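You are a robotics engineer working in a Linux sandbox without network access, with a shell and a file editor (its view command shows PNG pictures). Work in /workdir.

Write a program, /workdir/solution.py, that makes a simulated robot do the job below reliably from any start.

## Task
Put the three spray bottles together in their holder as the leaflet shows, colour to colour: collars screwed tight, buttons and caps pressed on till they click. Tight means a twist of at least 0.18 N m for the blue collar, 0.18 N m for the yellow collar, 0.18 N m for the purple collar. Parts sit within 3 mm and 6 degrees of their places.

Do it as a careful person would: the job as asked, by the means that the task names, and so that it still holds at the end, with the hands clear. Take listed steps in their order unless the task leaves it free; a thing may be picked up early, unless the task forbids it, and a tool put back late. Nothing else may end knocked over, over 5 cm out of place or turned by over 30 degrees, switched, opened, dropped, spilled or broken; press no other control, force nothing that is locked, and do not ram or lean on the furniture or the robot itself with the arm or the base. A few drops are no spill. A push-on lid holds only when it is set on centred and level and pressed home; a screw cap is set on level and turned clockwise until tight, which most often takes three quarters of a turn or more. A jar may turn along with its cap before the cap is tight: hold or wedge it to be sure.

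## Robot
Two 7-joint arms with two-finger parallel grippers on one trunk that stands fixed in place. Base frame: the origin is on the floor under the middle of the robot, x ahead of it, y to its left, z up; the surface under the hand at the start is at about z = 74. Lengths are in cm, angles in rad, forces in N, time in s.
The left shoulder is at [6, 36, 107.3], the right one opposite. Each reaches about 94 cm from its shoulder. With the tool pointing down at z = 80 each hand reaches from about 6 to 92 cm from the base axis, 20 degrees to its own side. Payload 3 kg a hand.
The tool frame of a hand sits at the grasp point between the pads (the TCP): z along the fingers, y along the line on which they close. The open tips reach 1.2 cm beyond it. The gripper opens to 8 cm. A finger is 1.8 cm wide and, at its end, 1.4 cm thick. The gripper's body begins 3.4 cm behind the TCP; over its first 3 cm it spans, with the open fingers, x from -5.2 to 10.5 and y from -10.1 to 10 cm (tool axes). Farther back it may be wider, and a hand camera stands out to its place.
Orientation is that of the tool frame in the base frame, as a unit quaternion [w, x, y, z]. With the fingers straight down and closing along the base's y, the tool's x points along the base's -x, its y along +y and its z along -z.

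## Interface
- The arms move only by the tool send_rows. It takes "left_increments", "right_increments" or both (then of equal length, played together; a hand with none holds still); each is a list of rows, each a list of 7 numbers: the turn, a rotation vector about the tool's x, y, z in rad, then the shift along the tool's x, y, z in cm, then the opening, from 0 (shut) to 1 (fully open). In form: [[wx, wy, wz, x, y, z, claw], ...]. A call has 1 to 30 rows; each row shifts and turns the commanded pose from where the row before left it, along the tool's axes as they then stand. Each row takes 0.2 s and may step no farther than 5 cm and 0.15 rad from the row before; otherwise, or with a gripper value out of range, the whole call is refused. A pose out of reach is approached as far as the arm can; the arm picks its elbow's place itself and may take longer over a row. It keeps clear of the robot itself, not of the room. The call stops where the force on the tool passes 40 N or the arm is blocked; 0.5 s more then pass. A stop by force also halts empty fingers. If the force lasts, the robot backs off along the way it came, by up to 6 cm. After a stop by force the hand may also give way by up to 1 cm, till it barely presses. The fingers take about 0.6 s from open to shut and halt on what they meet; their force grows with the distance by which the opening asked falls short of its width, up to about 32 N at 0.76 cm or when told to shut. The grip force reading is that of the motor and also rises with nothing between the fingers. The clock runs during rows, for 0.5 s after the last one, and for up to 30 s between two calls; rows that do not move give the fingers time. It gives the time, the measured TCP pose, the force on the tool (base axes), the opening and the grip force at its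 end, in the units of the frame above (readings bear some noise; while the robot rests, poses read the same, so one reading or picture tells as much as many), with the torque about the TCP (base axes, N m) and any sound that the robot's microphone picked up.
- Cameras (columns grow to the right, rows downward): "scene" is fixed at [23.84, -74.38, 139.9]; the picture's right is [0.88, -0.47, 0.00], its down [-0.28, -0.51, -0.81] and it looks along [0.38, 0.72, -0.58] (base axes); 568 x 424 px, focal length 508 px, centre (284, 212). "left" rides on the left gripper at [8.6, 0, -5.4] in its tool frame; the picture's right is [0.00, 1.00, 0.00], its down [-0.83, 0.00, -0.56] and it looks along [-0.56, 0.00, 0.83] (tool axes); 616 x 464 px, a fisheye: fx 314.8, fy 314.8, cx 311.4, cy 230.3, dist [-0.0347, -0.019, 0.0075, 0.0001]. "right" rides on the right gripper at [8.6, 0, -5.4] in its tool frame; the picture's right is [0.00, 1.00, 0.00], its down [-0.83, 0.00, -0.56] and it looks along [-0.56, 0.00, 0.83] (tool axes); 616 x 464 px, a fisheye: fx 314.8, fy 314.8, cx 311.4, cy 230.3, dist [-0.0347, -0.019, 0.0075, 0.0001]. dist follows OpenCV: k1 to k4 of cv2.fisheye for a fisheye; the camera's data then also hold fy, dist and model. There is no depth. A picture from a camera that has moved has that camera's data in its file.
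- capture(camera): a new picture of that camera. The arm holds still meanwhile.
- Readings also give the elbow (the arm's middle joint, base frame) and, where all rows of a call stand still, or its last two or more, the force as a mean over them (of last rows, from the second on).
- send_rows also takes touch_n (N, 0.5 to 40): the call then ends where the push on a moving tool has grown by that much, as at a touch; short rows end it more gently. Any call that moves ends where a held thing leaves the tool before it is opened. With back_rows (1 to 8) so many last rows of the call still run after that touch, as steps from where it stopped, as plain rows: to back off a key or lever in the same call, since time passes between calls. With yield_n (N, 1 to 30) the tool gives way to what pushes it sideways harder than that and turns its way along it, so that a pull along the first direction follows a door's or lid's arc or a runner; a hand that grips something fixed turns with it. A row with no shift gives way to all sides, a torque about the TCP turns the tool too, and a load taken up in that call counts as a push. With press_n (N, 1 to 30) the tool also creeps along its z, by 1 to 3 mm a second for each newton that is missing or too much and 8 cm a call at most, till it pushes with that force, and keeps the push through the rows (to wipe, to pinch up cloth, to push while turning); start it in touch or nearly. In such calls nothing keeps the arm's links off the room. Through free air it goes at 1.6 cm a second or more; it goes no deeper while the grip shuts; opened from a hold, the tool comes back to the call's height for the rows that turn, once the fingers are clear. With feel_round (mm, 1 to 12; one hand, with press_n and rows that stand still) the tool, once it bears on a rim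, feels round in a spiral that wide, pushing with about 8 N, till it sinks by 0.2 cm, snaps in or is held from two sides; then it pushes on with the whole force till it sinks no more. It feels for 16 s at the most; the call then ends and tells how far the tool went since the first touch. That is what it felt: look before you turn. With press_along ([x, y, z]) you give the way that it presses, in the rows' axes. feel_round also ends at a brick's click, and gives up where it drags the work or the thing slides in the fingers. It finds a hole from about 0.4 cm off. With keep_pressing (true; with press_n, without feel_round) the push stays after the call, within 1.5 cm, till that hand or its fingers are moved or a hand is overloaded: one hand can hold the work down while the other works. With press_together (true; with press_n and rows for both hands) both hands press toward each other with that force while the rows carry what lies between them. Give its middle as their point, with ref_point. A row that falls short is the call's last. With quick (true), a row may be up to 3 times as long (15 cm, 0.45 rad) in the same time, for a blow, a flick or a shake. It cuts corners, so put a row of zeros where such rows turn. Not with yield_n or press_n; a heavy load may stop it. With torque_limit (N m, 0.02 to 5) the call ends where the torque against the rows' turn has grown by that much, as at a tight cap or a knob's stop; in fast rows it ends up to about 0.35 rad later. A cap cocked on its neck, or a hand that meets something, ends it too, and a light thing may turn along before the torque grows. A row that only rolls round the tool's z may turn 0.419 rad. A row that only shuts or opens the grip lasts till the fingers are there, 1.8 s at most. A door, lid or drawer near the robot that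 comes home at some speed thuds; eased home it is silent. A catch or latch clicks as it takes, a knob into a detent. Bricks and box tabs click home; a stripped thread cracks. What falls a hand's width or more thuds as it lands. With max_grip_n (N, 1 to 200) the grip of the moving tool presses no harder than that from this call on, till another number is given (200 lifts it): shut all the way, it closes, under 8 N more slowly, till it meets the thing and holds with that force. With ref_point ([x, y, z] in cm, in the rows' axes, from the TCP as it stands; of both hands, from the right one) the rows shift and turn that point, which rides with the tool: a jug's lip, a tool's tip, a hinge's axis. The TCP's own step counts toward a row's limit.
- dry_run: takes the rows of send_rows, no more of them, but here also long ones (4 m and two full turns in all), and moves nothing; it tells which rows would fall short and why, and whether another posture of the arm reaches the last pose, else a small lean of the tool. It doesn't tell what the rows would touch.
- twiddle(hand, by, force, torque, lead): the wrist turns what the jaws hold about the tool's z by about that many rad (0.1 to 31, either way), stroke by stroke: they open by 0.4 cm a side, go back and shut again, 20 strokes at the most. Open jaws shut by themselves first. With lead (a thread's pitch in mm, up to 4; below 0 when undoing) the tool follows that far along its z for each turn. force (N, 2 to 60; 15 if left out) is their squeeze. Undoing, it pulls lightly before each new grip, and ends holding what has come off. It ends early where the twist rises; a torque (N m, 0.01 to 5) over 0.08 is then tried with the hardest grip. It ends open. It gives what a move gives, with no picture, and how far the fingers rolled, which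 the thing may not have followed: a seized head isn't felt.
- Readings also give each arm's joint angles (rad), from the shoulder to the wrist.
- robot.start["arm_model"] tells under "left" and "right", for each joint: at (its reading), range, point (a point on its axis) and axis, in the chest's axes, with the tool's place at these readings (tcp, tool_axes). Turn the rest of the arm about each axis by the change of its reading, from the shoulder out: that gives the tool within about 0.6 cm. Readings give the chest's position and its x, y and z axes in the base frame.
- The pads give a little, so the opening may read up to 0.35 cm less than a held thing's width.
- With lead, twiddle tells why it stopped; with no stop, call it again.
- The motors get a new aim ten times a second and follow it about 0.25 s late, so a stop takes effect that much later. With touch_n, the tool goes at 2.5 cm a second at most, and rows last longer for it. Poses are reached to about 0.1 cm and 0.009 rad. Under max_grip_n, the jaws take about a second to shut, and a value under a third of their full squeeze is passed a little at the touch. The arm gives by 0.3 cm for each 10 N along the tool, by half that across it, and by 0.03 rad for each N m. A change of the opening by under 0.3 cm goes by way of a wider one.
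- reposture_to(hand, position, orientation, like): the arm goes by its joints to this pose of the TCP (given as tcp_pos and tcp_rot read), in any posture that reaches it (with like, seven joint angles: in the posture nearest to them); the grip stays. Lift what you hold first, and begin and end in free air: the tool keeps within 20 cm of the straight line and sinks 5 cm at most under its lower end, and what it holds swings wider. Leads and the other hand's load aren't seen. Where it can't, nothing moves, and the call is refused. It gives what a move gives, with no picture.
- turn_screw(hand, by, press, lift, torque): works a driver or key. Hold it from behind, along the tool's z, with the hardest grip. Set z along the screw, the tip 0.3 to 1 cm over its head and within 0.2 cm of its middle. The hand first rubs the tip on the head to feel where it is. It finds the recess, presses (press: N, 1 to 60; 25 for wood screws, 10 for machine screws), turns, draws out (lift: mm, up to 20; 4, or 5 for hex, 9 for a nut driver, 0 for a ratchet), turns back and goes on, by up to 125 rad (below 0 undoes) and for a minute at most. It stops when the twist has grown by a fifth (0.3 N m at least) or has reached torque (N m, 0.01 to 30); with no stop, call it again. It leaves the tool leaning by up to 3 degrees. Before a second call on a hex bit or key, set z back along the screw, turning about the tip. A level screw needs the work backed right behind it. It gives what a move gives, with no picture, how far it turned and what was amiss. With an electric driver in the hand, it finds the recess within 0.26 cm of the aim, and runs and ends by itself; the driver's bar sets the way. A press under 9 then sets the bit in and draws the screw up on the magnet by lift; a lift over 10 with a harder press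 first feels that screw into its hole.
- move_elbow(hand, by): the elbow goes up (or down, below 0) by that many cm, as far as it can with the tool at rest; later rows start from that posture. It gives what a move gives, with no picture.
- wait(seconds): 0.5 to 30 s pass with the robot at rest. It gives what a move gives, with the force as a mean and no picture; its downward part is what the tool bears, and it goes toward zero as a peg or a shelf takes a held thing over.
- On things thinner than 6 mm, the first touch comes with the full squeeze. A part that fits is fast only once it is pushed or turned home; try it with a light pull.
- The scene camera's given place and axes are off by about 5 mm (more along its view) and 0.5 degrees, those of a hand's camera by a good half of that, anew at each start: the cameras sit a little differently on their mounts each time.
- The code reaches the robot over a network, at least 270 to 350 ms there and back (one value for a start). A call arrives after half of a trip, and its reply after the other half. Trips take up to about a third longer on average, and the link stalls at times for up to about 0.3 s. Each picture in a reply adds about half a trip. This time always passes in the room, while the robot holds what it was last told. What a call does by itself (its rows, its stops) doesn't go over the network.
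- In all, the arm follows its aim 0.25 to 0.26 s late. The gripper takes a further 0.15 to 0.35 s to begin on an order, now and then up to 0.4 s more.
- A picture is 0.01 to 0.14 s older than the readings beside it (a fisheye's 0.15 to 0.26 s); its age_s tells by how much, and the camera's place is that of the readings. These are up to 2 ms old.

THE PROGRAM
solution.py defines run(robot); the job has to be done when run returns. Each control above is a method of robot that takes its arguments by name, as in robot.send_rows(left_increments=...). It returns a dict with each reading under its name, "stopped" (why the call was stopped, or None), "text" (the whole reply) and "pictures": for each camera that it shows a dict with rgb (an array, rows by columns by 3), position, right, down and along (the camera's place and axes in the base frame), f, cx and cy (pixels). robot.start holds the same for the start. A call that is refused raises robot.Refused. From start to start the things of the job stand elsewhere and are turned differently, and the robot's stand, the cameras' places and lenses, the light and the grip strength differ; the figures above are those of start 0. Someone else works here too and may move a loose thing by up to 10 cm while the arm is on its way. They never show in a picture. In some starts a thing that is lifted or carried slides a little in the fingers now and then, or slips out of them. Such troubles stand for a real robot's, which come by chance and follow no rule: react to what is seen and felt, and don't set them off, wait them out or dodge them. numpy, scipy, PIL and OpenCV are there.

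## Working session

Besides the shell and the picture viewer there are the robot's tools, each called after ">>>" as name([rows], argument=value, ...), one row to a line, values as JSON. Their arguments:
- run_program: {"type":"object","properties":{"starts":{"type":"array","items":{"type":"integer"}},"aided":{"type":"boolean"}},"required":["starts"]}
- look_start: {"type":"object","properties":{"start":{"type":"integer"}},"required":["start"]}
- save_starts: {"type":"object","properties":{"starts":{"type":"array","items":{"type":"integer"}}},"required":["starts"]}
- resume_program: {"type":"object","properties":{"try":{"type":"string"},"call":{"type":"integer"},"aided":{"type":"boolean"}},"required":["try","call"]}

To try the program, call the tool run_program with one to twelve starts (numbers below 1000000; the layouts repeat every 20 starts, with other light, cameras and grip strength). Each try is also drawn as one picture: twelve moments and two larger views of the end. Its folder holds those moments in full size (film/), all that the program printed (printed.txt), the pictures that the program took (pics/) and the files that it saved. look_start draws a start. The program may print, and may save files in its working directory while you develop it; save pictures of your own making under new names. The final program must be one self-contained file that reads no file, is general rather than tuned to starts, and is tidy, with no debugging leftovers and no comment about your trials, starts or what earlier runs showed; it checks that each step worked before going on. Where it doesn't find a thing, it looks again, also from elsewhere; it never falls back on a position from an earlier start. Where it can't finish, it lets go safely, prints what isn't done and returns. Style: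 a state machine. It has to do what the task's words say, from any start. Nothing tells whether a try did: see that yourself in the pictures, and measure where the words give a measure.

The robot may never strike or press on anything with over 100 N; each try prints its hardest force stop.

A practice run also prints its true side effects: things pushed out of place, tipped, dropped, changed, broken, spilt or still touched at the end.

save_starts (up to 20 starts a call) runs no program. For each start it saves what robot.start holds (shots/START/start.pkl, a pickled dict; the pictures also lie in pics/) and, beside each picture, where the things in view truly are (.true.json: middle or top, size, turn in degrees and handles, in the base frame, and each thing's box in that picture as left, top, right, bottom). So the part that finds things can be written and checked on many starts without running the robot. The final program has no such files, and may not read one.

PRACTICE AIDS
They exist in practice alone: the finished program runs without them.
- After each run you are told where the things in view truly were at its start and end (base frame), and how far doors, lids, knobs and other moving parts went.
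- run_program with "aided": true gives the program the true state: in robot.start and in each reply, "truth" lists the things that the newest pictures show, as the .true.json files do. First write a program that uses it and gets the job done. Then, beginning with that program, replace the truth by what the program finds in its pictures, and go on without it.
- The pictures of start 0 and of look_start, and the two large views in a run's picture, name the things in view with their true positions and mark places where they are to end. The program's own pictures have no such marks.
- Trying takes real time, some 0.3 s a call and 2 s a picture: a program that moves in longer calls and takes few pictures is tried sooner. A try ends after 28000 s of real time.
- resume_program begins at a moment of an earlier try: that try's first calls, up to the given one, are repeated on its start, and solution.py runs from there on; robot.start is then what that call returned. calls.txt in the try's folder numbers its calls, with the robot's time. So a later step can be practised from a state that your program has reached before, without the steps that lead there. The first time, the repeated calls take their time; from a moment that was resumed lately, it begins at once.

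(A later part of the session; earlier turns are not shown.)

View /tmp/a.png

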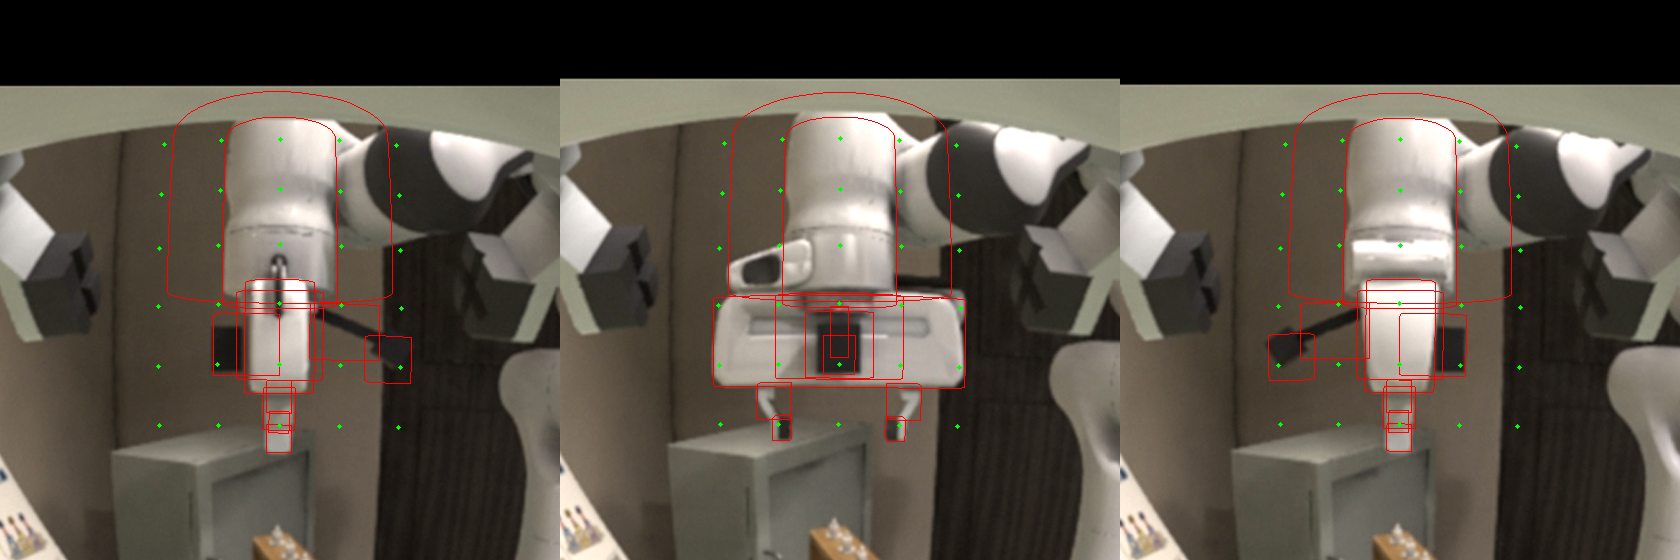

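```bash
cd /workdir; ls; ls dev dev/src runs; wc -l dev/src/*; cat dev/build.sh; cat dev/src/a_geometry.py
```

```text
dev
pics
runs
shots
solution.py
start0
trace.txt
dev:
ba0.py
base.py
base2.py
build.sh
data.py
dims.py
exp.py
fitb.py
fitr.py
lg.py
mont.py
scenes.py
sol.py
src
t_acc.py
t_bad.py
t_survey.py
trace.py
vis0.py

dev/src:
a_geometry.py
b_vision.py
c_arm.py
d_job.py

runs:
002_start0
003_start0
004_start0
005_start0
006_start0
007_start8
008_start0
008_start1
008_start2
008_start3
008_start4
008_start5
008_start6
008_start7
008_start8
008_start9
009_start10
009_start11
009_start12
009_start13
009_start14
009_start15
009_start16
009_start17
009_start18
009_start19
010_start3
011_start3
012_start3
013_start3
014_start3
015_start3
016_start3
017_start0
017_start1
017_start2
017_start4
017_start5
017_start6
017_start7
017_start8
018_start1
  313 dev/src/a_geometry.py
  381 dev/src/b_vision.py
  165 dev/src/c_arm.py
  571 dev/src/d_job.py
 1430 total
#!/bin/bash
# build.sh [tail]  -> solution.py
cd /workdir; cat dev/src/[a-z]_*.py > dev/sol.py; cp dev/sol.py solution.py
for t in "$@"; do cat dev/$t.py >> solution.py; done
"""Puts three spray bottles together in their holder, as the leaflet shows.

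The hand cameras map the table and are calibrated on the holder. A state machine (class Job)
then takes the parts in the leaflet's order: bottles, pumps, collars, buttons, caps.
Lengths are in cm, angles in rad, forces in N, torques in N m.
"""
import itertools
import math
from dataclasses import dataclass, field, replace
from enum import Enum, auto
from functools import cached_property

import cv2
import numpy as np
from scipy import ndimage
from scipy.spatial.transform import Rotation

TABLE = 74.0
UP = np.array([0.0, 0.0, 1.0])
COLOURS = ("blue", "yellow", "purple")


# ---------------------------------------------------------------- geometry

def turned(vector):
    return Rotation.from_rotvec(vector).as_matrix()


def spun(angle):
    return turned(angle * UP)


def heading(rot):
    return math.atan2(rot[1, 0], rot[0, 0])


def wrapped(angle, period=2 * math.pi):
    return (angle + period / 2) % period - period / 2


def unit(vectors):
    return vectors / (np.linalg.norm(vectors, axis=-1, keepdims=True) + 1e-12)


def lattice(*axes):
    return np.stack(np.meshgrid(*axes, indexing="ij"), axis=-1)


def spread(reach, step):
    count = int(round(reach / step))
    return step * np.arange(-count, count + 1)


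def line(start, end, count):
    """Points along a straight edge, each followed by the edge's direction."""
    start, end = np.array(start, float), np.array(end, float)
    points = start + np.linspace(0.1, 0.9, count)[:, None] * (end - start)
    return np.hstack([points, np.tile(unit(end - start), (count, 1))])


def circle(radius, height):
    """Points along a level circle, each followed by the circle's direction."""
    angles = np.linspace(0, 2 * math.pi, max(12, int(24 * radius)), endpoint=False)
    cos, sin, one = np.cos(angles), np.sin(angles), np.ones_like(angles)
    return np.column_stack([radius * cos, radius * sin, height * one, -sin, cos, 0 * one])


def grazing(eye, radius):
    """The two bearings at which an upright cylinder is grazed by the sight from eye."""
    half = math.acos(min(1.0, radius / max(math.hypot(eye[0], eye[1]), 1e-6)))
    return [math.atan2(eye[1], eye[0]) + sign * half for sign in (-1, 1)]


def placed(edges, pos, rot):
    return np.hstack([edges[:, :3] @ rot.T + pos, edges[:, 3:] @ rot.T])


@dataclass(eq=False)
class Box:
    """A box whose edges along its own z may be rounded."""
    centre: np.ndarray
    rot: np.ndarray
    half: np.ndarray
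    rounding: float = 0.0

    @staticmethod
    def spanning(x, y, z, rounding=0.0):
        limits = np.array([x, y, z], float)
        return Box(limits.mean(1), np.eye(3), np.ptp(limits, axis=1) / 2, rounding)

    def placed(self, pos, rot):
        return Box(pos + rot @ self.centre, rot @ self.rot, self.half, self.rounding)

    def gap(self, points):
        """Distance of the points from the box, below zero inside it."""
        beyond = np.abs((points - self.centre) @ self.rot) - self.half
        x, y, z = beyond[..., 0] + self.rounding, beyond[..., 1] + self.rounding, beyond[..., 2]
        side = np.hypot(x.clip(0), y.clip(0)) + np.maximum(x, y).clip(None, 0) - self.rounding
        return np.hypot(side.clip(0), z.clip(0)) + np.maximum(side, z).clip(None, 0)

    def covers(self, eye, points):
        origin = (eye - self.centre) @ self.rot
        rays = (points - eye) @ self.rot + 1e-9
        one, other = (-self.half - origin) / rays, (self.half - origin) / rays
        enter, leave = np.minimum(one, other).max(-1), np.maximum(one, other).min(-1)
        return (enter < leave) & (enter < 0.995) & (leave > 0)

    def skin(self, step):
        """Points all over the surface."""
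        grid = lattice(*[np.linspace(-h, h, int(2 * h / step) + 2) for h in self.half])
        points = grid[(np.abs(grid) > self.half - 1e-6).any(-1)]
        core = np.clip(points[:, :2], self.rounding - self.half[:2], self.half[:2] - self.rounding)
        corner = points[:, :2] - core
        length = np.linalg.norm(corner, axis=1, keepdims=True) + 1e-9
        points[:, :2] = core + corner * np.minimum(1, self.rounding / length)
        return points @ self.rot.T + self.centre


# ---------------------------------------------------------------- the things of the job

@dataclass(frozen=True)
class Shape:
    """A part standing upright; heights count from the face that it rests on."""
    tiers: tuple        # stacked cylinders: radius, bottom, top
    rims: tuple         # circles that show as edges: radius, height
    width: float        # between the fingers
    grip: float         # height of the grasp point
    seat: float         # height above the pocket's floor when it is home
    entry: float        # how much higher it is when it first reaches round or into what takes it
    snug: float         # how much higher it is when the fit gets close

    @property
    def bottom(self):
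        return min(tier[1] for tier in self.tiers)

    @property
    def top(self):
        return max(tier[2] for tier in self.tiers)

    @property
    def radius(self):
        return max(tier[0] for tier in self.tiers)


SHAPES = {
    "bottle": Shape(((2.06, 0, 6.6), (1.13, 6.6, 9.24)), ((1.125, 9.24), (0.695, 9.24)),
                    width=4.2, grip=6.2, seat=0.0, entry=2.4, snug=2.4),
    "pump": Shape(((0.2, -8.2, -2.4), (0.57, -2.0, 0), (1.15, 0, 0.2), (0.64, 0.2, 1.72),
                   (0.24, 1.72, 2.55)), ((1.14, 0.2), (0.58, 1.8), (0.19, 2.58)),
                  width=1.26, grip=1.6, seat=9.2, entry=8.2, snug=2.4),
    "collar": Shape(((1.76, 0, 1.6), (1.11, 1.6, 2.27)),
                    ((1.75, 0.06), (1.715, 1.68), (1.12, 2.27), (0.7, 2.27)),
                    width=3.45, grip=1.5, seat=8.0, entry=3.75, snug=1.7),
    "button": Shape(((0.75, 0, 1.45),), ((0.755, 0), (0.735, 1.455)),
                    width=1.47, grip=1.4, seat=11.03, entry=0.8, snug=0.8),
    "cap": Shape(((1.54, 0, 3.6),), ((1.55, 0), (1.46, 3.67)),
                 width=3.1, grip=2.6, seat=9.7, entry=2.8, snug=0.7),
}
BOTTLE_CORNER, BOTTLE_HEEL = 0.58, 0.28
LABEL_FACE, LABEL_HALF, LABEL_BOTTOM, LABEL_TOP = 2.11, 1.41, 3.53, 6.17


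@dataclass(eq=False)
class Part:
    kind: str
    colour: str
    pos: np.ndarray
    rot: np.ndarray = field(default_factory=lambda: np.eye(3))

    def __str__(self):
        return self.kind if self.colour == "white" else f"{self.colour} {self.kind}"

    @property
    def shape(self):
        return SHAPES[self.kind]

    @property
    def tilt(self):
        return math.acos(min(1.0, max(-1.0, self.rot[2, 2])))

    def at(self, height):
        return self.pos + height * self.rot[:, 2]

    def boxes(self):
        return [Box.spanning((-r, r), (-r, r), (bottom, top), BOTTLE_CORNER if r > 2 else r)
                .placed(self.pos, self.rot) for r, bottom, top in self.shape.tiers]

    def covers(self, eye, points, margin=0.06):
        start, ray = (points - self.pos) @ self.rot, (eye - points) @ self.rot + 1e-9
        nearest = -(start * ray)[..., :2].sum(-1) / (ray * ray)[..., :2].sum(-1)
        hidden = np.zeros(points.shape[:-1], bool)
        for radius, bottom, top in self.shape.tiers:
            one = (bottom - margin - start[..., 2]) / ray[..., 2]
            other = (top + margin - start[..., 2]) / ray[..., 2]
            enter, leave = np.minimum(one, other).clip(0), np.maximum(one, other).clip(None, 1)
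            closest = start + np.clip(nearest, enter, leave)[..., None] * ray
            inside = np.hypot(closest[..., 0], closest[..., 1]) < radius + margin
            hidden |= (enter < leave) & inside
        if self.kind == "bottle" and margin > 0:
            hidden |= self.boxes()[0].covers(eye, points)
        return hidden

    def outline(self, eye):
        """The edges that the part shows to an eye."""
        local = (eye - self.pos) @ self.rot
        edges = [circle(*rim) for rim in self.shape.rims]
        if self.kind == "bottle":
            edges += self._flat_sides(local)
        else:
            for radius, bottom, top in self.shape.tiers:
                for bearing in grazing(local, radius) if top - bottom > 0.5 else ():
                    x, y = radius * math.cos(bearing), radius * math.sin(bearing)
                    edges.append(line((x, y, bottom), (x, y, top), 3 + int(2 * (top - bottom))))
        edges = placed(np.vstack(edges), self.pos, self.rot)
        return edges[~self.covers(eye, edges[:, :3], -0.03)]

    def _flat_sides(self, eye):
        face = self.shape.radius
        core = face - BOTTLE_CORNER
        label = [(LABEL_FACE, y * LABEL_HALF, z)
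                 for y, z in ((-1, LABEL_BOTTOM), (1, LABEL_BOTTOM), (1, LABEL_TOP), (-1, LABEL_TOP))]
        edges = []
        for quarter in range(4):
            rot = spun(quarter * math.pi / 2)
            local, side = eye @ rot, []
            if local[0] - face > 0.2 * np.linalg.norm(local):
                side += [line(label[i - 1], label[i], 6) for i in range(4)]
                side.append(line((face, -core, BOTTLE_HEEL), (face, core, BOTTLE_HEEL), 6))
            for bearing in grazing(local - core, BOTTLE_CORNER):
                if bearing % (2 * math.pi) < math.pi / 2:
                    x, y = core + BOTTLE_CORNER * np.array([math.cos(bearing), math.sin(bearing)])
                    side.append(line((x, y, 0), (x, y, LABEL_BOTTOM), 8))
            edges += [placed(edge, 0.0, rot) for edge in side]
        return edges


@dataclass(eq=False)
class Holder:
    """Its origin is the middle of its top; x points away from the coloured strips."""
    pos: np.ndarray
    rot: np.ndarray
    HEIGHT, FLOOR, POCKET, STRIP = 3.19, 0.8, 2.17, (-3.6, -2.5, 3.0)
    SPACING = {"blue": 8.5, "yellow": 0.0, "purple": -8.5}

    def pocket(self, colour):
        return self.pos + self.rot @ [0, self.SPACING[colour], self.FLOOR - self.HEIGHT]

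    def boxes(self):
        return [Box.spanning((-3.75, 3.75), (-13, 13), (-self.HEIGHT, 0)).placed(self.pos, self.rot),
                Box.spanning((-1.2, 1.2), (-15.2, 15.2), (-self.HEIGHT, 0.5 - self.HEIGHT))
                .placed(self.pos, self.rot)]

    def covers(self, eye, points):
        return self.boxes()[0].covers(eye, points)

    def outline(self, eye):
        half, (front, back, end), edges = self.POCKET, self.STRIP, []
        for y in self.SPACING.values():
            rim = [(-half, y - half, 0), (half, y - half, 0), (half, y + half, 0), (-half, y + half, 0)]
            edges += [line(rim[i - 1], rim[i], 8) for i in range(4)]
            edges.append(line((back, y - end, 0), (back, y + end, 0), 10))
            edges += [line((front, y + s * end, 0), (back, y + s * end, 0), 3) for s in (-1, 1)]
        return placed(np.vstack(edges), self.pos, self.rot)


@dataclass(eq=False)
class Stand:
    """The pumps' stand; its origin is the middle of its top, its slots lie along y."""
    pos: np.ndarray
    rot: np.ndarray
    HEIGHT, SLOTS = 9.7, (-5.5, 0.0, 5.5)

    def boxes(self):
        return [Box.spanning((-w, w), (-9.1, 9.1), (-self.HEIGHT, top)).placed(self.pos, self.rot)
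                for w, top in ((2.85, 0), (4.1, 1.2 - self.HEIGHT))]

    def covers(self, eye, points):
        return self.boxes()[0].covers(eye, points)


@dataclass(eq=False)
class Leaflet:
    """Its origin is the middle of the edge that it stands on; it leans back along x."""
    pos: np.ndarray
    rot: np.ndarray
    HALF, LENGTH, LEAN = 21.0, 30.5, 0.5

    def boxes(self):
        sheet = Box.spanning((0, 14), (-self.HALF - 0.5, self.HALF + 0.5), (0, self.LENGTH))
        return [sheet.placed(self.pos, self.rot @ turned([0, self.LEAN, 0]))]

    def covers(self, eye, points):
        return self.boxes()[0].covers(eye, points)


def boxes_of(things):
    return [box for thing in things for box in thing.boxes()]


def finger_boxes(opening):
    """The fingers in the tool frame."""
    half = opening / 2
    return [Box.spanning((-x, x), (sign * half, sign * (half + thick)), z) for sign in (-1, 1)
            for x, thick, z in ((0.9, 1.4, (-0.6, 1.2)), (1.1, 2.6, (-3.4, -0.6)))]


PALM = [Box.spanning((-2.2, 2.2), (-10.2, 10.2), (-10.5, -3.4), 1.2),
        Box.spanning((-3.2, 3.2), (-5.0, 5.0), (-10.5, -4.0), 1.5)]
MOUNTS = [Box.spanning((-5.2, 0.0), (-2.0, 2.0), (-8.5, -4.3)),
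          Box.spanning((7.2, 10.5), (-1.5, 1.5), (-7.5, -3.8)),
          Box.spanning((2.5, 8.0), (-0.8, 0.8), (-10.0, -5.5)),
          Box.spanning((-4.6, 4.6), (-4.6, 4.6), (-25.0, -10.0), 4.6),
          Box.spanning((-4.2, 4.2), (-9.2, 9.2), (-15.5, -10.5), 1.0)]
```

```bash
cd /workdir; cat dev/src/b_vision.py
```

```text
# ---------------------------------------------------------------- pictures

class Camera:
    """A hand's camera: its stated seat on the tool, and what calibration adds to that."""

    def __init__(self, picture, tool_pos, tool_rot):
        self.seat_rot = tool_rot.T @ self.axes(picture)
        self.seat_pos = tool_rot.T @ (np.array(picture["position"]) - tool_pos)
        self.correction = np.zeros(6)
        self.table_tint = np.zeros(3)

    @staticmethod
    def axes(picture):
        left, _, right = np.linalg.svd([picture[key] for key in ("right", "down", "along")])
        return (left @ right).T

    def learn_table(self, views):
        """The commonest tint on the table's plane is the table's; colours are judged against it."""
        points = lattice(np.arange(30.0, 70), np.arange(-40.0, 40), [TABLE]).reshape(-1, 3)
        tints = np.vstack([view.pick(view.tint, points[view.sees(points)]) for view in views])
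        counts, *bins = np.histogram2d(*tints[:, :2].T, bins=200, range=[(-1, 1)] * 2)
        peak = np.unravel_index(ndimage.gaussian_filter(counts, 2).argmax(), counts.shape)
        near = np.hypot(*(tints[:, :2] - [bins[0][peak[0]], bins[1][peak[1]]]).T) < 0.05
        self.table_tint = np.median(tints[near], axis=0)


class View:
    """One picture of a hand's camera."""
    LABELS = ("other", "table", "white", "wood") + COLOURS

    def __init__(self, picture, camera, opening):
        self.camera, self.rgb = camera, np.asarray(picture["rgb"])
        self.focal, self.lens = picture["f"], picture["dist"]
        self.middle = np.array([picture["cx"], picture["cy"]])
        self.stated_eye, self.stated_axes = np.array(picture["position"]), Camera.axes(picture)
        self.tool_rot = self.stated_axes @ camera.seat_rot.T
        self.tool_pos = self.stated_eye - self.tool_rot @ camera.seat_pos
        self.hand = [replace(box, half=box.half + 0.1).placed(self.tool_pos, self.tool_rot)
                     for box in finger_boxes(opening) + PALM]

    @property
    def eye(self):
        return self.stated_eye + self.stated_axes @ self.camera.correction[:3]

    @property
    def axes(self):
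        return self.stated_axes @ turned(self.camera.correction[3:])

    def project(self, points):
        local = (points - self.eye) @ self.axes
        off_axis = np.hypot(local[..., 0], local[..., 1]) + 1e-12
        angle = np.arctan2(off_axis, local[..., 2])
        bent = angle * np.polyval([*self.lens[::-1], 1.0], np.minimum(angle * angle, 2.0))
        return self.middle + (self.focal * bent / off_axis)[..., None] * local[..., :2]

    def sees(self, points, blockers=()):
        spots = self.project(points)
        seen = ((spots > 6) & (spots < np.array(self.rgb.shape[1::-1]) - 7)).all(-1)
        seen &= np.linalg.norm(spots - self.middle, axis=-1) < 0.96 * self.focal
        eye = self.eye
        for blocker in [*self.hand, *blockers]:
            seen[seen] = ~blocker.covers(eye, points[seen])
        return seen

    def pick(self, image, points):
        column, row = np.moveaxis(np.rint(self.project(points)).astype(int), -1, 0)
        return image[row.clip(0, image.shape[0] - 1), column.clip(0, image.shape[1] - 1)]

    @cached_property
    def smooth(self):
        return cv2.GaussianBlur(self.rgb.astype(np.float32), (0, 0), 0.6)

    @cached_property
    def tint(self):
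        """Logarithms of red over green, blue over green, and green."""
        red, green, blue = np.moveaxis(np.log(cv2.GaussianBlur(self.smooth, (0, 0), 0.6) + 4), -1, 0)
        return np.dstack([red - green, blue - green, green])

    @cached_property
    def labels(self):
        red, blue, light = np.moveaxis(self.tint - self.camera.table_tint, -1, 0)
        strength = np.hypot(red - 0.09, blue - 0.09)
        hue = np.degrees(np.arctan2(blue - 0.09, red - 0.09))
        tests = [np.hypot(red, 0.6 * blue) < 0.045,
                 (strength < 0.13) & (red > 0.03) & (light > -0.8),
                 (strength > 0.16) & (hue > -67) & (hue < -35),
                 (strength > 0.12) & (hue > 100),
                 (strength > 0.22) & (hue > -100) & (hue <= -67),
                 (strength > 0.12) & (hue > 45) & (hue <= 100)]
        return np.select(tests, range(1, len(self.LABELS))).astype(np.uint8)

    def shows(self, points, label):
        return self.pick(self.labels, points) == self.LABELS.index(label)

    @cached_property
    def grain(self):
        """The way that edges run at each pixel, as a doubled angle that saturates with contrast."""
        image = cv2.GaussianBlur(self.smooth, (0, 0), 0.8)
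        across, down = (cv2.Sobel(image, -1, dx, 1 - dx, scale=0.125) for dx in (1, 0))
        xx, yy, xy = (across * across).sum(2), (down * down).sum(2), (across * down).sum(2)
        doubled = np.dstack([xx - yy, 2 * xy]) / (xx + yy + 9.0)[..., None]
        return cv2.GaussianBlur(doubled, (0, 0), 0.8)

    def normals(self, edges):
        along = unit(self.project(edges[:, :3] + 0.01 * edges[:, 3:]) - self.project(edges[:, :3]))
        return np.column_stack([-along[:, 1], along[:, 0]])

    def agreement(self, edges, shifts):
        """How well the picture's edges run along the given ones, for each shift of these."""
        x, y = self.normals(edges).T
        grain = self.pick(self.grain, edges[None, :, :3] + shifts[:, None])
        return (grain[..., 0] * (x * x - y * y) + grain[..., 1] * 2 * x * y).sum(1)

    def misses(self, edges, reach):
        """How many pixels beside each given edge point the picture has an edge (nan: none)."""
        normals, steps = self.normals(edges), np.arange(-reach - 1, reach + 1.1, 0.5)
        paths = self.project(edges[:, :3])[:, None] + steps[None, :, None] * normals[:, None]
        along = (normals[:, ::-1] * [1, -1])[:, None]
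        profile = sum(cv2.remap(self.smooth, (paths + k * along).astype(np.float32), None,
                                cv2.INTER_CUBIC, borderMode=cv2.BORDER_REPLICATE) for k in (-1, 0, 1))
        slope = np.linalg.norm(profile[:, 2:] - profile[:, :-2], axis=2) / 3
        before, here, after, steps = slope[:, :-2], slope[:, 1:-1], slope[:, 2:], steps[2:-2]
        peaks = here * (here >= np.maximum(before, after)) * np.exp(-0.5 * (steps / reach) ** 2)
        best = np.arange(len(edges)), peaks.argmax(1)
        bend = np.minimum(before[best] - 2 * here[best] + after[best], -1e-6)
        return np.where(peaks[best] > 3, steps[best[1]] + (before[best] - after[best]) / bend / 4, np.nan)

    def slopes(self, edges):
        """Pixels that each edge point moves across its edge for a shift of 1 cm along each axis."""
        points, normals = edges[:, :3], self.normals(edges)
        moved = self.project(points[None] + 0.01 * np.eye(3)[:, None]) - self.project(points)
        return 100 * (moved * normals).sum(-1).T

    def edges_of(self, things, blockers=()):
        """The edges of things that this picture should show."""
        edges = [thing.outline(self.eye) for thing in things]
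        return np.vstack([own[self.sees(own[:, :3], [*blockers, *(t for t in things if t is not thing)])]
                          for thing, own in zip(things, edges)])


# ---------------------------------------------------------------- fitting models to pictures

def robust_step(slopes, misses, drift, leeway):
    """The least-squares step that discounts stray edges and keeps drift within its leeway."""
    found = np.isfinite(misses)
    slopes, misses = slopes[found], misses[found]
    stiffness, step = 1 / np.maximum(leeway, 1e-5) ** 2, np.zeros(len(drift))
    for width in (3.0, 1.5, 0.8, 0.5, 0.5):
        weighted = slopes.T / (1 + ((misses - slopes @ step) / width) ** 2)
        step = np.linalg.solve(weighted @ slopes + np.diag(stiffness), weighted @ misses - stiffness * drift)
    return step


def moved(things, motion):
    """Things shifted, and turned about the first one's origin, as one body."""
    pivot, rot = things[0].pos, turned(motion[3:])
    return [replace(t, pos=pivot + motion[:3] + rot @ (t.pos - pivot), rot=rot @ t.rot) for t in things]


def fit(views, things, leeway, blockers=(), axes=np.eye(3), drift=None):
    """Moves things as one body onto the pictures' edges.

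    leeway holds the expected error along and about the given axes. Returns the moved things and
    the share of their edge points that the pictures bear out.
    """
    drift = np.zeros(6) if drift is None else drift
    for reach in (3.5, 2.5, 2.0, 2.0):
        slopes, misses = [], []
        for view in views:
            edges = view.edges_of(things, blockers)
            if len(edges):
                slope = view.slopes(edges)
                slopes.append(np.hstack([slope @ axes, np.cross(edges[:, :3] - things[0].pos, slope) @ axes]))
                misses.append(view.misses(edges, reach))
        if sum(map(len, misses)) < 12:
            return things, 0.0
        slopes, misses = np.vstack(slopes), np.concatenate(misses)
        step = robust_step(slopes, misses, drift, np.array(leeway))
        things, drift = moved(things, np.r_[axes @ step[:3], axes @ step[3:]]), drift + step
    return things, float(np.mean(np.abs(misses - slopes @ step) < 1.0))


def best_shift(views, things, shifts, blockers=()):
    """The shift at which things agree best with the pictures' edges, and that agreement."""
    total, count = np.zeros(len(shifts)), 0
    for view in views:
        edges = view.edges_of(things, blockers)
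        if len(edges):
            total, count = total + view.agreement(edges, shifts), count + len(edges)
    return shifts[total.argmax()], total.max() / max(count, 12)


def locate(views, things, reach, blockers=(), spins=(0.0,)):
    """Searches round things for them, on their level, and fits them there."""
    step = 2.0 * min(np.linalg.norm(view.eye - things[0].pos) / view.focal for view in views)
    shifts = lattice(spread(reach, step), spread(reach, step), [0.0]).reshape(-1, 3)
    guesses = [moved(things, np.r_[0, 0, 0, spin * UP]) for spin in spins]
    trials = [(*best_shift(views, guess, shifts, blockers), guess) for guess in guesses]
    shift, _, guess = max(trials, key=lambda trial: trial[1])
    leeway = (0.3, 0.3, 0, 0, 0, 0.1 if len(spins) > 1 else 0)
    return fit(views, moved(guess, np.r_[shift, 0, 0, 0]), leeway, blockers)


def locate_held(view, part, blockers):
    """Searches for a part that has slid or swung between the fingers, and fits it there."""
    across, along = spread(1.2, 0.06), 0.6 + spread(1.8, 0.06)
    shifts = lattice(across, [0.0], along).reshape(-1, 3) @ view.tool_rot.T
    trials = []
    for angle in spread(0.6, 0.06):
        rot = turned(angle * view.tool_rot[:, 1])
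        swung = replace(part, pos=view.tool_pos + rot @ (part.pos - view.tool_pos), rot=rot @ part.rot)
        shift, agreement = best_shift([view], [swung], shifts, blockers)
        trials.append((agreement, replace(swung, pos=swung.pos + shift)))
    fits = [fit([view], [guess], (0.2, 0.03, 0.2, 0.004, 0.06, 0.01), blockers, view.tool_rot)
            for _, guess in sorted(trials, key=lambda trial: -trial[0])[:4]]
    (part,), support = max(fits, key=lambda found: found[1])
    return part, support


def calibrate(camera, views, holder):
    """Finds the camera's true seat and the holder's place from pictures of the holder.

    Returns the holder and the share of its edge points that the pictures bear out.
    """
    leeway, drift = np.array([0.4, 0.4, 0.6, 0.01, 0.01, 0.01, 2.0, 2.0, 0.1]), np.zeros(9)
    drift[:6] = camera.correction
    sightings = []
    for view in views:
        rough, _ = locate([view], [holder], 1.2, spins=spread(0.04, 0.02))
        (exact,), support = fit([view], rough, (0.5, 0.5, 0.8, 0.01, 0.01, 0.03))
        if support > 0.5 and len(view.edges_of([exact])) > 70:
            sightings.append((view, exact))
    if len(sightings) < 2:
        return holder, 0.0
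    for round_ in range(6):
        slopes, misses = [], []
        for view, exact in sightings:
            seen = view.sees(exact.outline(view.eye)[:, :3])
            edges = holder.outline(view.eye)[seen]
            if round_ == 0:
                offsets = view.project(exact.outline(view.eye)[seen, :3]) - view.project(edges[:, :3])
                misses.append((offsets * view.normals(edges)).sum(1))
            else:
                misses.append(view.misses(edges, 2.0))
            slope, points = view.slopes(edges), edges[:, :3]
            slopes.append(np.hstack([-slope @ view.axes, -np.cross(points - view.eye, slope) @ view.axes,
                                     slope[:, :2], np.cross(points - holder.pos, slope)[:, 2:]]))
        slopes, misses = np.vstack(slopes), np.concatenate(misses)
        step = robust_step(slopes, misses, drift, leeway)
        drift += step
        camera.correction = drift[:6].copy()
        holder, = moved([holder], np.r_[step[6:8], 0, 0, 0, step[8]])
    return holder, float(np.mean(np.abs(misses - slopes @ step) < 1.0))


# ---------------------------------------------------------------- finding things by colour

CELL = 0.5
WORKSPACE = lattice(np.arange(15, 105, CELL), np.arange(-70, 70, CELL), [0.0])[:, :, 0]


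def share(views, points, label, blockers=()):
    """For each point, the share of the pictures that see it in which it has the label's colour."""
    shown = np.array([view.shows(points, label) for view in views])
    some, shares = shown.any(0), np.zeros(points.shape[:-1])
    seen = np.array([view.sees(points[some], blockers) for view in views])
    shares[some] = (seen & shown[:, some]).sum(0) / np.maximum(seen.sum(0), 1)
    return shares


def best_pattern(maps, anchors, angles):
    """The pose at which patterns of points best match their maps of the workspace.

    maps pairs each map with its pattern; the weakest match counts. Returns x, y, angle, score.
    """
    best = (0.0, 0.0, 0.0, 0.0)
    places = WORKSPACE[anchors][:, :2]
    for angle in angles if len(places) else ():
        scores = []
        for image, pattern in maps:
            points = places[:, None] + np.array(pattern, float) @ spun(angle)[:2, :2].T
            cells = np.moveaxis((points - WORKSPACE[0, 0, :2]) / CELL, -1, 0)
            scores.append(ndimage.map_coordinates(image, cells, order=1).mean(1))
        scores = np.prod(scores, axis=0) ** (1 / len(maps))
        if scores.max() > best[3]:
            best = (*places[scores.argmax()], angle, scores.max())
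    return best


def find_holder(views):
    top = WORKSPACE + (TABLE + Holder.HEIGHT) * UP
    strip = np.mean(Holder.STRIP[:2])
    maps = [(share(views, top, colour), [(0, y + along) for along in spread(2.6, 0.65)])
            for colour, y in Holder.SPACING.items()]
    wood = [(x - strip, y) for x in (-1.5, 0, 1.5, 3) for y in (-12, -5.5, -4.2, -3, 3, 4.2, 5.5, 12)]
    maps.append((share(views, top, "wood"), wood))
    x, y, angle, score = best_pattern(maps, maps[1][0] > 0.3, spread(math.pi, 0.035))
    pos = np.array([x, y, TABLE + Holder.HEIGHT]) - spun(angle) @ [strip, 0, 0]
    return Holder(pos, spun(angle)) if score > 0.4 else None


def find_stand(views, slots):
    """Finds the stand by its wooden top and the white pumps in the given slots."""
    top = WORKSPACE + (TABLE + Stand.HEIGHT) * UP
    wood = share(views, top, "wood")
    board = [(x, y) for x in (-2.1, 2.1) for y in spread(8.2, 2.05)]
    board += [(x, y) for x in (-1, 0, 1) for y in (-8.2, -2.75, 2.75, 8.2)]
    pumps = [(x, slot + y) for slot in slots for x, y in itertools.product((-0.5, 0, 0.5), repeat=2)]
    maps = [(wood ** 2, board), (share(views, top + 0.3 * UP, "white"), pumps)]
    anchors = ndimage.uniform_filter(wood, 9) > 0.4
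    x, y, angle, score = best_pattern(maps, anchors, spread(math.pi / 2, 0.035))
    return Stand(np.array([x, y, TABLE + Stand.HEIGHT]), spun(angle)) if score > 0.5 else None


def bare_table(views):
    """The cells of the workspace where some picture shows the table itself."""
    cells = WORKSPACE + TABLE * UP
    return ndimage.binary_opening(share(views, cells, "table") > 0.15, np.ones((2, 2)))


def find_leaflet(views, bare):
    along = spread(Leaflet.HALF - 1, 2.0)
    front = [(x, y) for x in (-0.6, -1.5) for y in along]
    beside = [(x, y * (Leaflet.HALF + gap)) for x in (1, 3, 5) for y in (-1, 1) for gap in (0.6, 1.5)]
    sheet = [(x, y) for x in (0.6, 1.5, 5) for y in along]
    paper = share(views, WORKSPACE + TABLE * UP, "white")
    free = bare.astype(float)
    maps = [(free, front), (free, beside), (1 - free, sheet), (np.sqrt(paper), sheet)]
    anchors = ndimage.binary_dilation(bare) & (ndimage.maximum_filter(paper, 5) > 0.5)
    anchors &= ndimage.binary_dilation(~bare)
    x, y, angle, score = best_pattern(maps, anchors, spread(0.7, 0.025))
    return Leaflet(np.array([x, y, TABLE]), spun(angle)) if score > 0.6 else None


def colour_spots(views, kind, colour, cells, blockers):
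    """Free places on the table where a part may stand, judged by colour alone, likeliest first."""
    shape = SHAPES[kind]
    core = cells + (TABLE + (0.85 if kind in ("bottle", "button") else 0.5) * shape.top) * UP
    blur = 0.35 * min(shape.radius, 1.5) / CELL
    inner = ndimage.gaussian_filter(share(views, core, colour, blockers), blur)
    score = inner - 0.8 * ndimage.gaussian_filter(inner, 1.5 * shape.radius / CELL)
    peaks = (score == ndimage.maximum_filter(score, 3)) & (score > 0.08)
    spots = (cells + TABLE * UP)[peaks][np.argsort(-score[peaks])]
    for box in boxes_of(blockers):
        spots = spots[box.gap(spots + 0.3 * UP) > 0.3]
    around = share(views, spots[:, None] + circle(shape.radius + 1.0, 0)[:, :3], "table")
    return spots[(around > 0).mean(1) > 0.35]


def colour_match(views, part, blockers):
    """The share of the part's inside that shows in its colour; None if it is out of sight."""
    radius, bottom, top = part.shape.tiers[{"bottle": 1, "pump": 3}.get(part.kind, 0)]
    heights = (0.0, 0.5) if part.kind == "bottle" else (0.4, 0.9)
    inside = np.vstack([circle(0.6 * radius, bottom + k * (top - bottom))[:, :3] for k in heights])
    points = inside @ part.rot.T + part.pos
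    seen = [view.sees(points, blockers) for view in views]
    hits = sum((mask & view.shows(points, part.colour)).sum() for view, mask in zip(views, seen))
    return hits / np.sum(seen) if np.sum(seen) > 0.6 * len(points) else None


def sight_part(views, guess, reach, blockers):
    """Looks for an upright part near a guess. Returns it with a score between 0 and 1."""
    views = [view for view in views if view.sees(guess.at(0.7 * guess.shape.top)[None], blockers)[0]]
    views = sorted(views, key=lambda view: np.linalg.norm(view.eye - guess.pos))[:5]
    if not views:
        return guess, 0.0
    spins = spread(math.pi / 4, math.pi / 20)[1:] if guess.kind == "bottle" else (0.0,)
    (part,), support = locate(views, [guess], reach, blockers, spins)
    return part, support * min(1.0, (colour_match(views, part, blockers) or 0.0) / 0.6)


def find_parts(views, kind, colour, blockers, cells=WORKSPACE):
    """The upright parts of a kind and colour on the table, each with its score, best first."""
    spots = colour_spots(views, kind, colour, cells, blockers)[:10 if colour == "white" else 4]
    found = [sight_part(views, Part(kind, colour, pos), 1.5 if kind == "bottle" else 1.0, blockers)
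             for pos in spots]
    found.sort(key=lambda item: -item[1])
    return [(part, score) for i, (part, score) in enumerate(found)
            if all(np.linalg.norm(part.pos - other.pos) > part.shape.radius for other, _ in found[:i])]
```

```bash
cd /workdir; cat dev/src/c_arm.py
```

```text
# ---------------------------------------------------------------- arms

FULL_OPENING = 8.0
FINGER_ROOM = 1.4
WRIST_RADIUS = 7.0
TWIST_RANGE = (-3.2, 1.65)


class Setback(Exception):
    """A step did not go as planned; the state machine decides what follows."""


@dataclass(eq=False)
class Pose:
    """A tool pose: fingers down, turned by yaw, then tipped by pitch toward the camera's side."""
    pos: np.ndarray
    yaw: float
    pitch: float

    @cached_property
    def rot(self):
        return spun(self.yaw) @ np.diag([-1.0, 1.0, -1.0]) @ turned([0, self.pitch, 0])

    def raised(self, height):
        return replace(self, pos=self.pos + height * UP)

    def at_height(self, z):
        return self.raised(z - self.pos[2])

    def towards(self, other, share):
        return Pose(self.pos + share * (other.pos - self.pos), self.yaw + share * (other.yaw - self.yaw),
                    self.pitch + share * (other.pitch - self.pitch))


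def tip_depth(pitch):
    """How far the finger tips reach below the grasp point."""
    return 1.2 * math.cos(pitch) + 0.9 * abs(math.sin(pitch))


class Arm:
    def __init__(self, robot, name):
        self.robot, self.name, self.side = robot, name, 1 if name == "left" else -1
        self.shoulder = np.array([6.0, 36.0 * self.side, 107.3])
        self.home = Pose(np.array([42.0, 48.0 * self.side, 106.0]), 0.0, 0.0)
        self.read(robot.start, 0.0)
        self.opening = min(self.width, FULL_OPENING)
        self.camera = Camera(robot.start["pictures"][name], self.pose.pos, self.rot)

    def read(self, reply, yaw_near):
        self.reply = reply
        w, x, y, z = reply[f"{self.name}_tcp_rot"]
        self.rot = rot = Rotation.from_quat([x, y, z, w]).as_matrix()
        yaw = yaw_near + wrapped(math.atan2(-rot[0, 1], rot[1, 1]) - yaw_near)
        self.pose = Pose(np.array(reply[f"{self.name}_tcp_pos"], float), yaw, math.atan2(rot[2, 0], -rot[2, 2]))
        self.width = reply[f"{self.name}_grip_width"]
        self.force = np.array(reply[f"{self.name}_force"])
        self.twist_felt = reply[f"{self.name}_moment"][2]
        self.joints = reply[f"{self.name}_joint angles"]

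    def look(self):
        picture = self.robot.capture(camera=self.name)["pictures"][self.name]
        return View(picture, self.camera, self.width)

    def send(self, steps, turn=0.0, **options):
        """Plays steps (turn and shift in the tool's axes); tells whether the call was stopped."""
        rows = [[*map(float, step), self.opening / FULL_OPENING] for step in steps]
        reply = self.robot.send_rows(**{f"{self.name}_increments": rows}, **options)
        self.read(reply, self.pose.yaw + turn / 2)
        return bool(reply["stopped"])

    def follow(self, poses, stride=4.0, **options):
        """Moves through the poses along straight lines; tells whether it was stopped."""
        path = [self.pose]
        for pose in poses:
            last = path[-1]
            angle = math.hypot(pose.yaw - last.yaw, pose.pitch - last.pitch)
            count = math.ceil(max(np.linalg.norm(pose.pos - last.pos) / stride, angle / 0.13, 1e-6))
            path += [last.towards(pose, (i + 1) / count) for i in range(count)]
        rots = [self.rot] + [pose.rot for pose in path[1:]]
        steps = [np.r_[Rotation.from_matrix(rot.T @ after).as_rotvec(), rot.T @ (end.pos - start.pos)]
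                 for rot, after, start, end in zip(rots, rots[1:], path, path[1:])]
        return any(self.send(steps[i:i + 30], path[min(i + 30, len(steps))].yaw - path[i].yaw, **options)
                   for i in range(0, len(steps), 30))

    def shift(self, offset, stride=1.0, **options):
        count = math.ceil(np.linalg.norm(offset) / stride + 1e-6)
        return self.send([np.r_[0, 0, 0, self.rot.T @ offset / count]] * count, **options)

    def rest(self, rows, **options):
        return self.send(np.zeros((rows, 6)), **options)

    def set_opening(self, opening, **options):
        self.opening = min(opening, FULL_OPENING)
        self.rest(2, **options)

    def twiddle(self, angle, torque):
        """Screws in what stands between the fingers; tells whether the twist rose to the torque."""
        reply = self.robot.twiddle(hand=self.name, by=angle, force=20, torque=torque, lead=10 * THREAD_LEAD)
        self.read(reply, self.bearing(self.pose.pos) + self.side * reply[f"{self.name}_joint angles"][6])
        return bool(reply["stopped"])

    def bearing(self, pos):
        return math.atan2(pos[1] - self.shoulder[1], pos[0] - self.shoulder[0])

    def yaw_for(self, pos, twist):
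        return self.bearing(pos) + self.side * twist

    def wrist(self, pose):
        """The middle of the wrist joint."""
        axis = pose.rot[:, 2]
        flange = pose.pos - 20.7 * axis
        outward = unit((flange - self.shoulder) * [1, 1, 0])
        return flange - 8.8 * unit(outward - (outward @ axis) * axis)

    def strain(self, pose):
        """How awkward a pose is for the arm; infinite if it can't be reached."""
        axis, wrist = pose.rot[:, 2], self.wrist(pose) - self.shoulder
        span, outward = np.linalg.norm(wrist), unit((pose.pos - 20.7 * axis - self.shoulder) * [1, 1, 0])
        if not 24.0 < span < 70.3 or self.side * pose.pos[1] < -26:
            return math.inf
        forearm = 0.21 - math.asin(wrist[2] / span) + math.acos((span ** 2 + 478) / (78.6 * span))
        bend = math.atan2(-axis[2], axis @ outward) - forearm
        twist = self.side * (pose.yaw - self.bearing(pose.pos))
        sideways = abs(np.cross(outward, axis)[2])
        if bend < 0.0 or not TWIST_RANGE[0] + 1.5 * sideways <= twist <= TWIST_RANGE[1] - 1.5 * sideways:
            return math.inf
        return (0.4 * max(0.0, span - 66) + 0.2 * max(0.0, 27 - span) + 8 * max(0.0, 0.1 - bend)
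                + 0.3 * sideways / (0.3 + bend) + 0.04 * abs(twist + 0.3))

    def straighten(self):
        """Brings a swivelled elbow or a flipped wrist back, with the tool where it is."""
        if abs(self.joints[2]) < 0.65 and abs(self.joints[4]) < 1.5:
            return
        pose, bearing = self.pose, self.bearing(self.pose.pos)
        x, y, z, w = Rotation.from_matrix(pose.rot).as_quat()
        like = [-self.side * bearing, 0.0, 0.0, 2.3, 0.0, 1.0, self.side * (pose.yaw - bearing)]
        try:
            reply = self.robot.reposture_to(hand=self.name, position=pose.pos.tolist(),
                                            orientation=[w, x, y, z], like=like)
        except self.robot.Refused:
            return
        self.read(reply, pose.yaw)


# ---------------------------------------------------------------- room for the hand

HAND_SKIN = np.vstack([box.skin(0.6 if box.half.min() < 4 else 1.6) for box in PALM + MOUNTS])


def hand_skin(opening):
    return np.vstack([HAND_SKIN] + [box.skin(0.35) for box in finger_boxes(opening)])


def clearance(skin, pose, boxes, enough):
    """The least distance between points that ride with the tool and the boxes, up to enough."""
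    points, least = skin @ pose.rot.T + pose.pos, enough
    low, high = points.min(0), points.max(0)
    for box in boxes:
        extent = np.abs(box.rot) @ box.half + enough
        if (box.centre + extent > low).all() and (box.centre - extent < high).all():
            near = points[(np.abs(points - box.centre) < extent).all(1)]
            least = min(least, box.gap(near).min(initial=enough))
    return least
```

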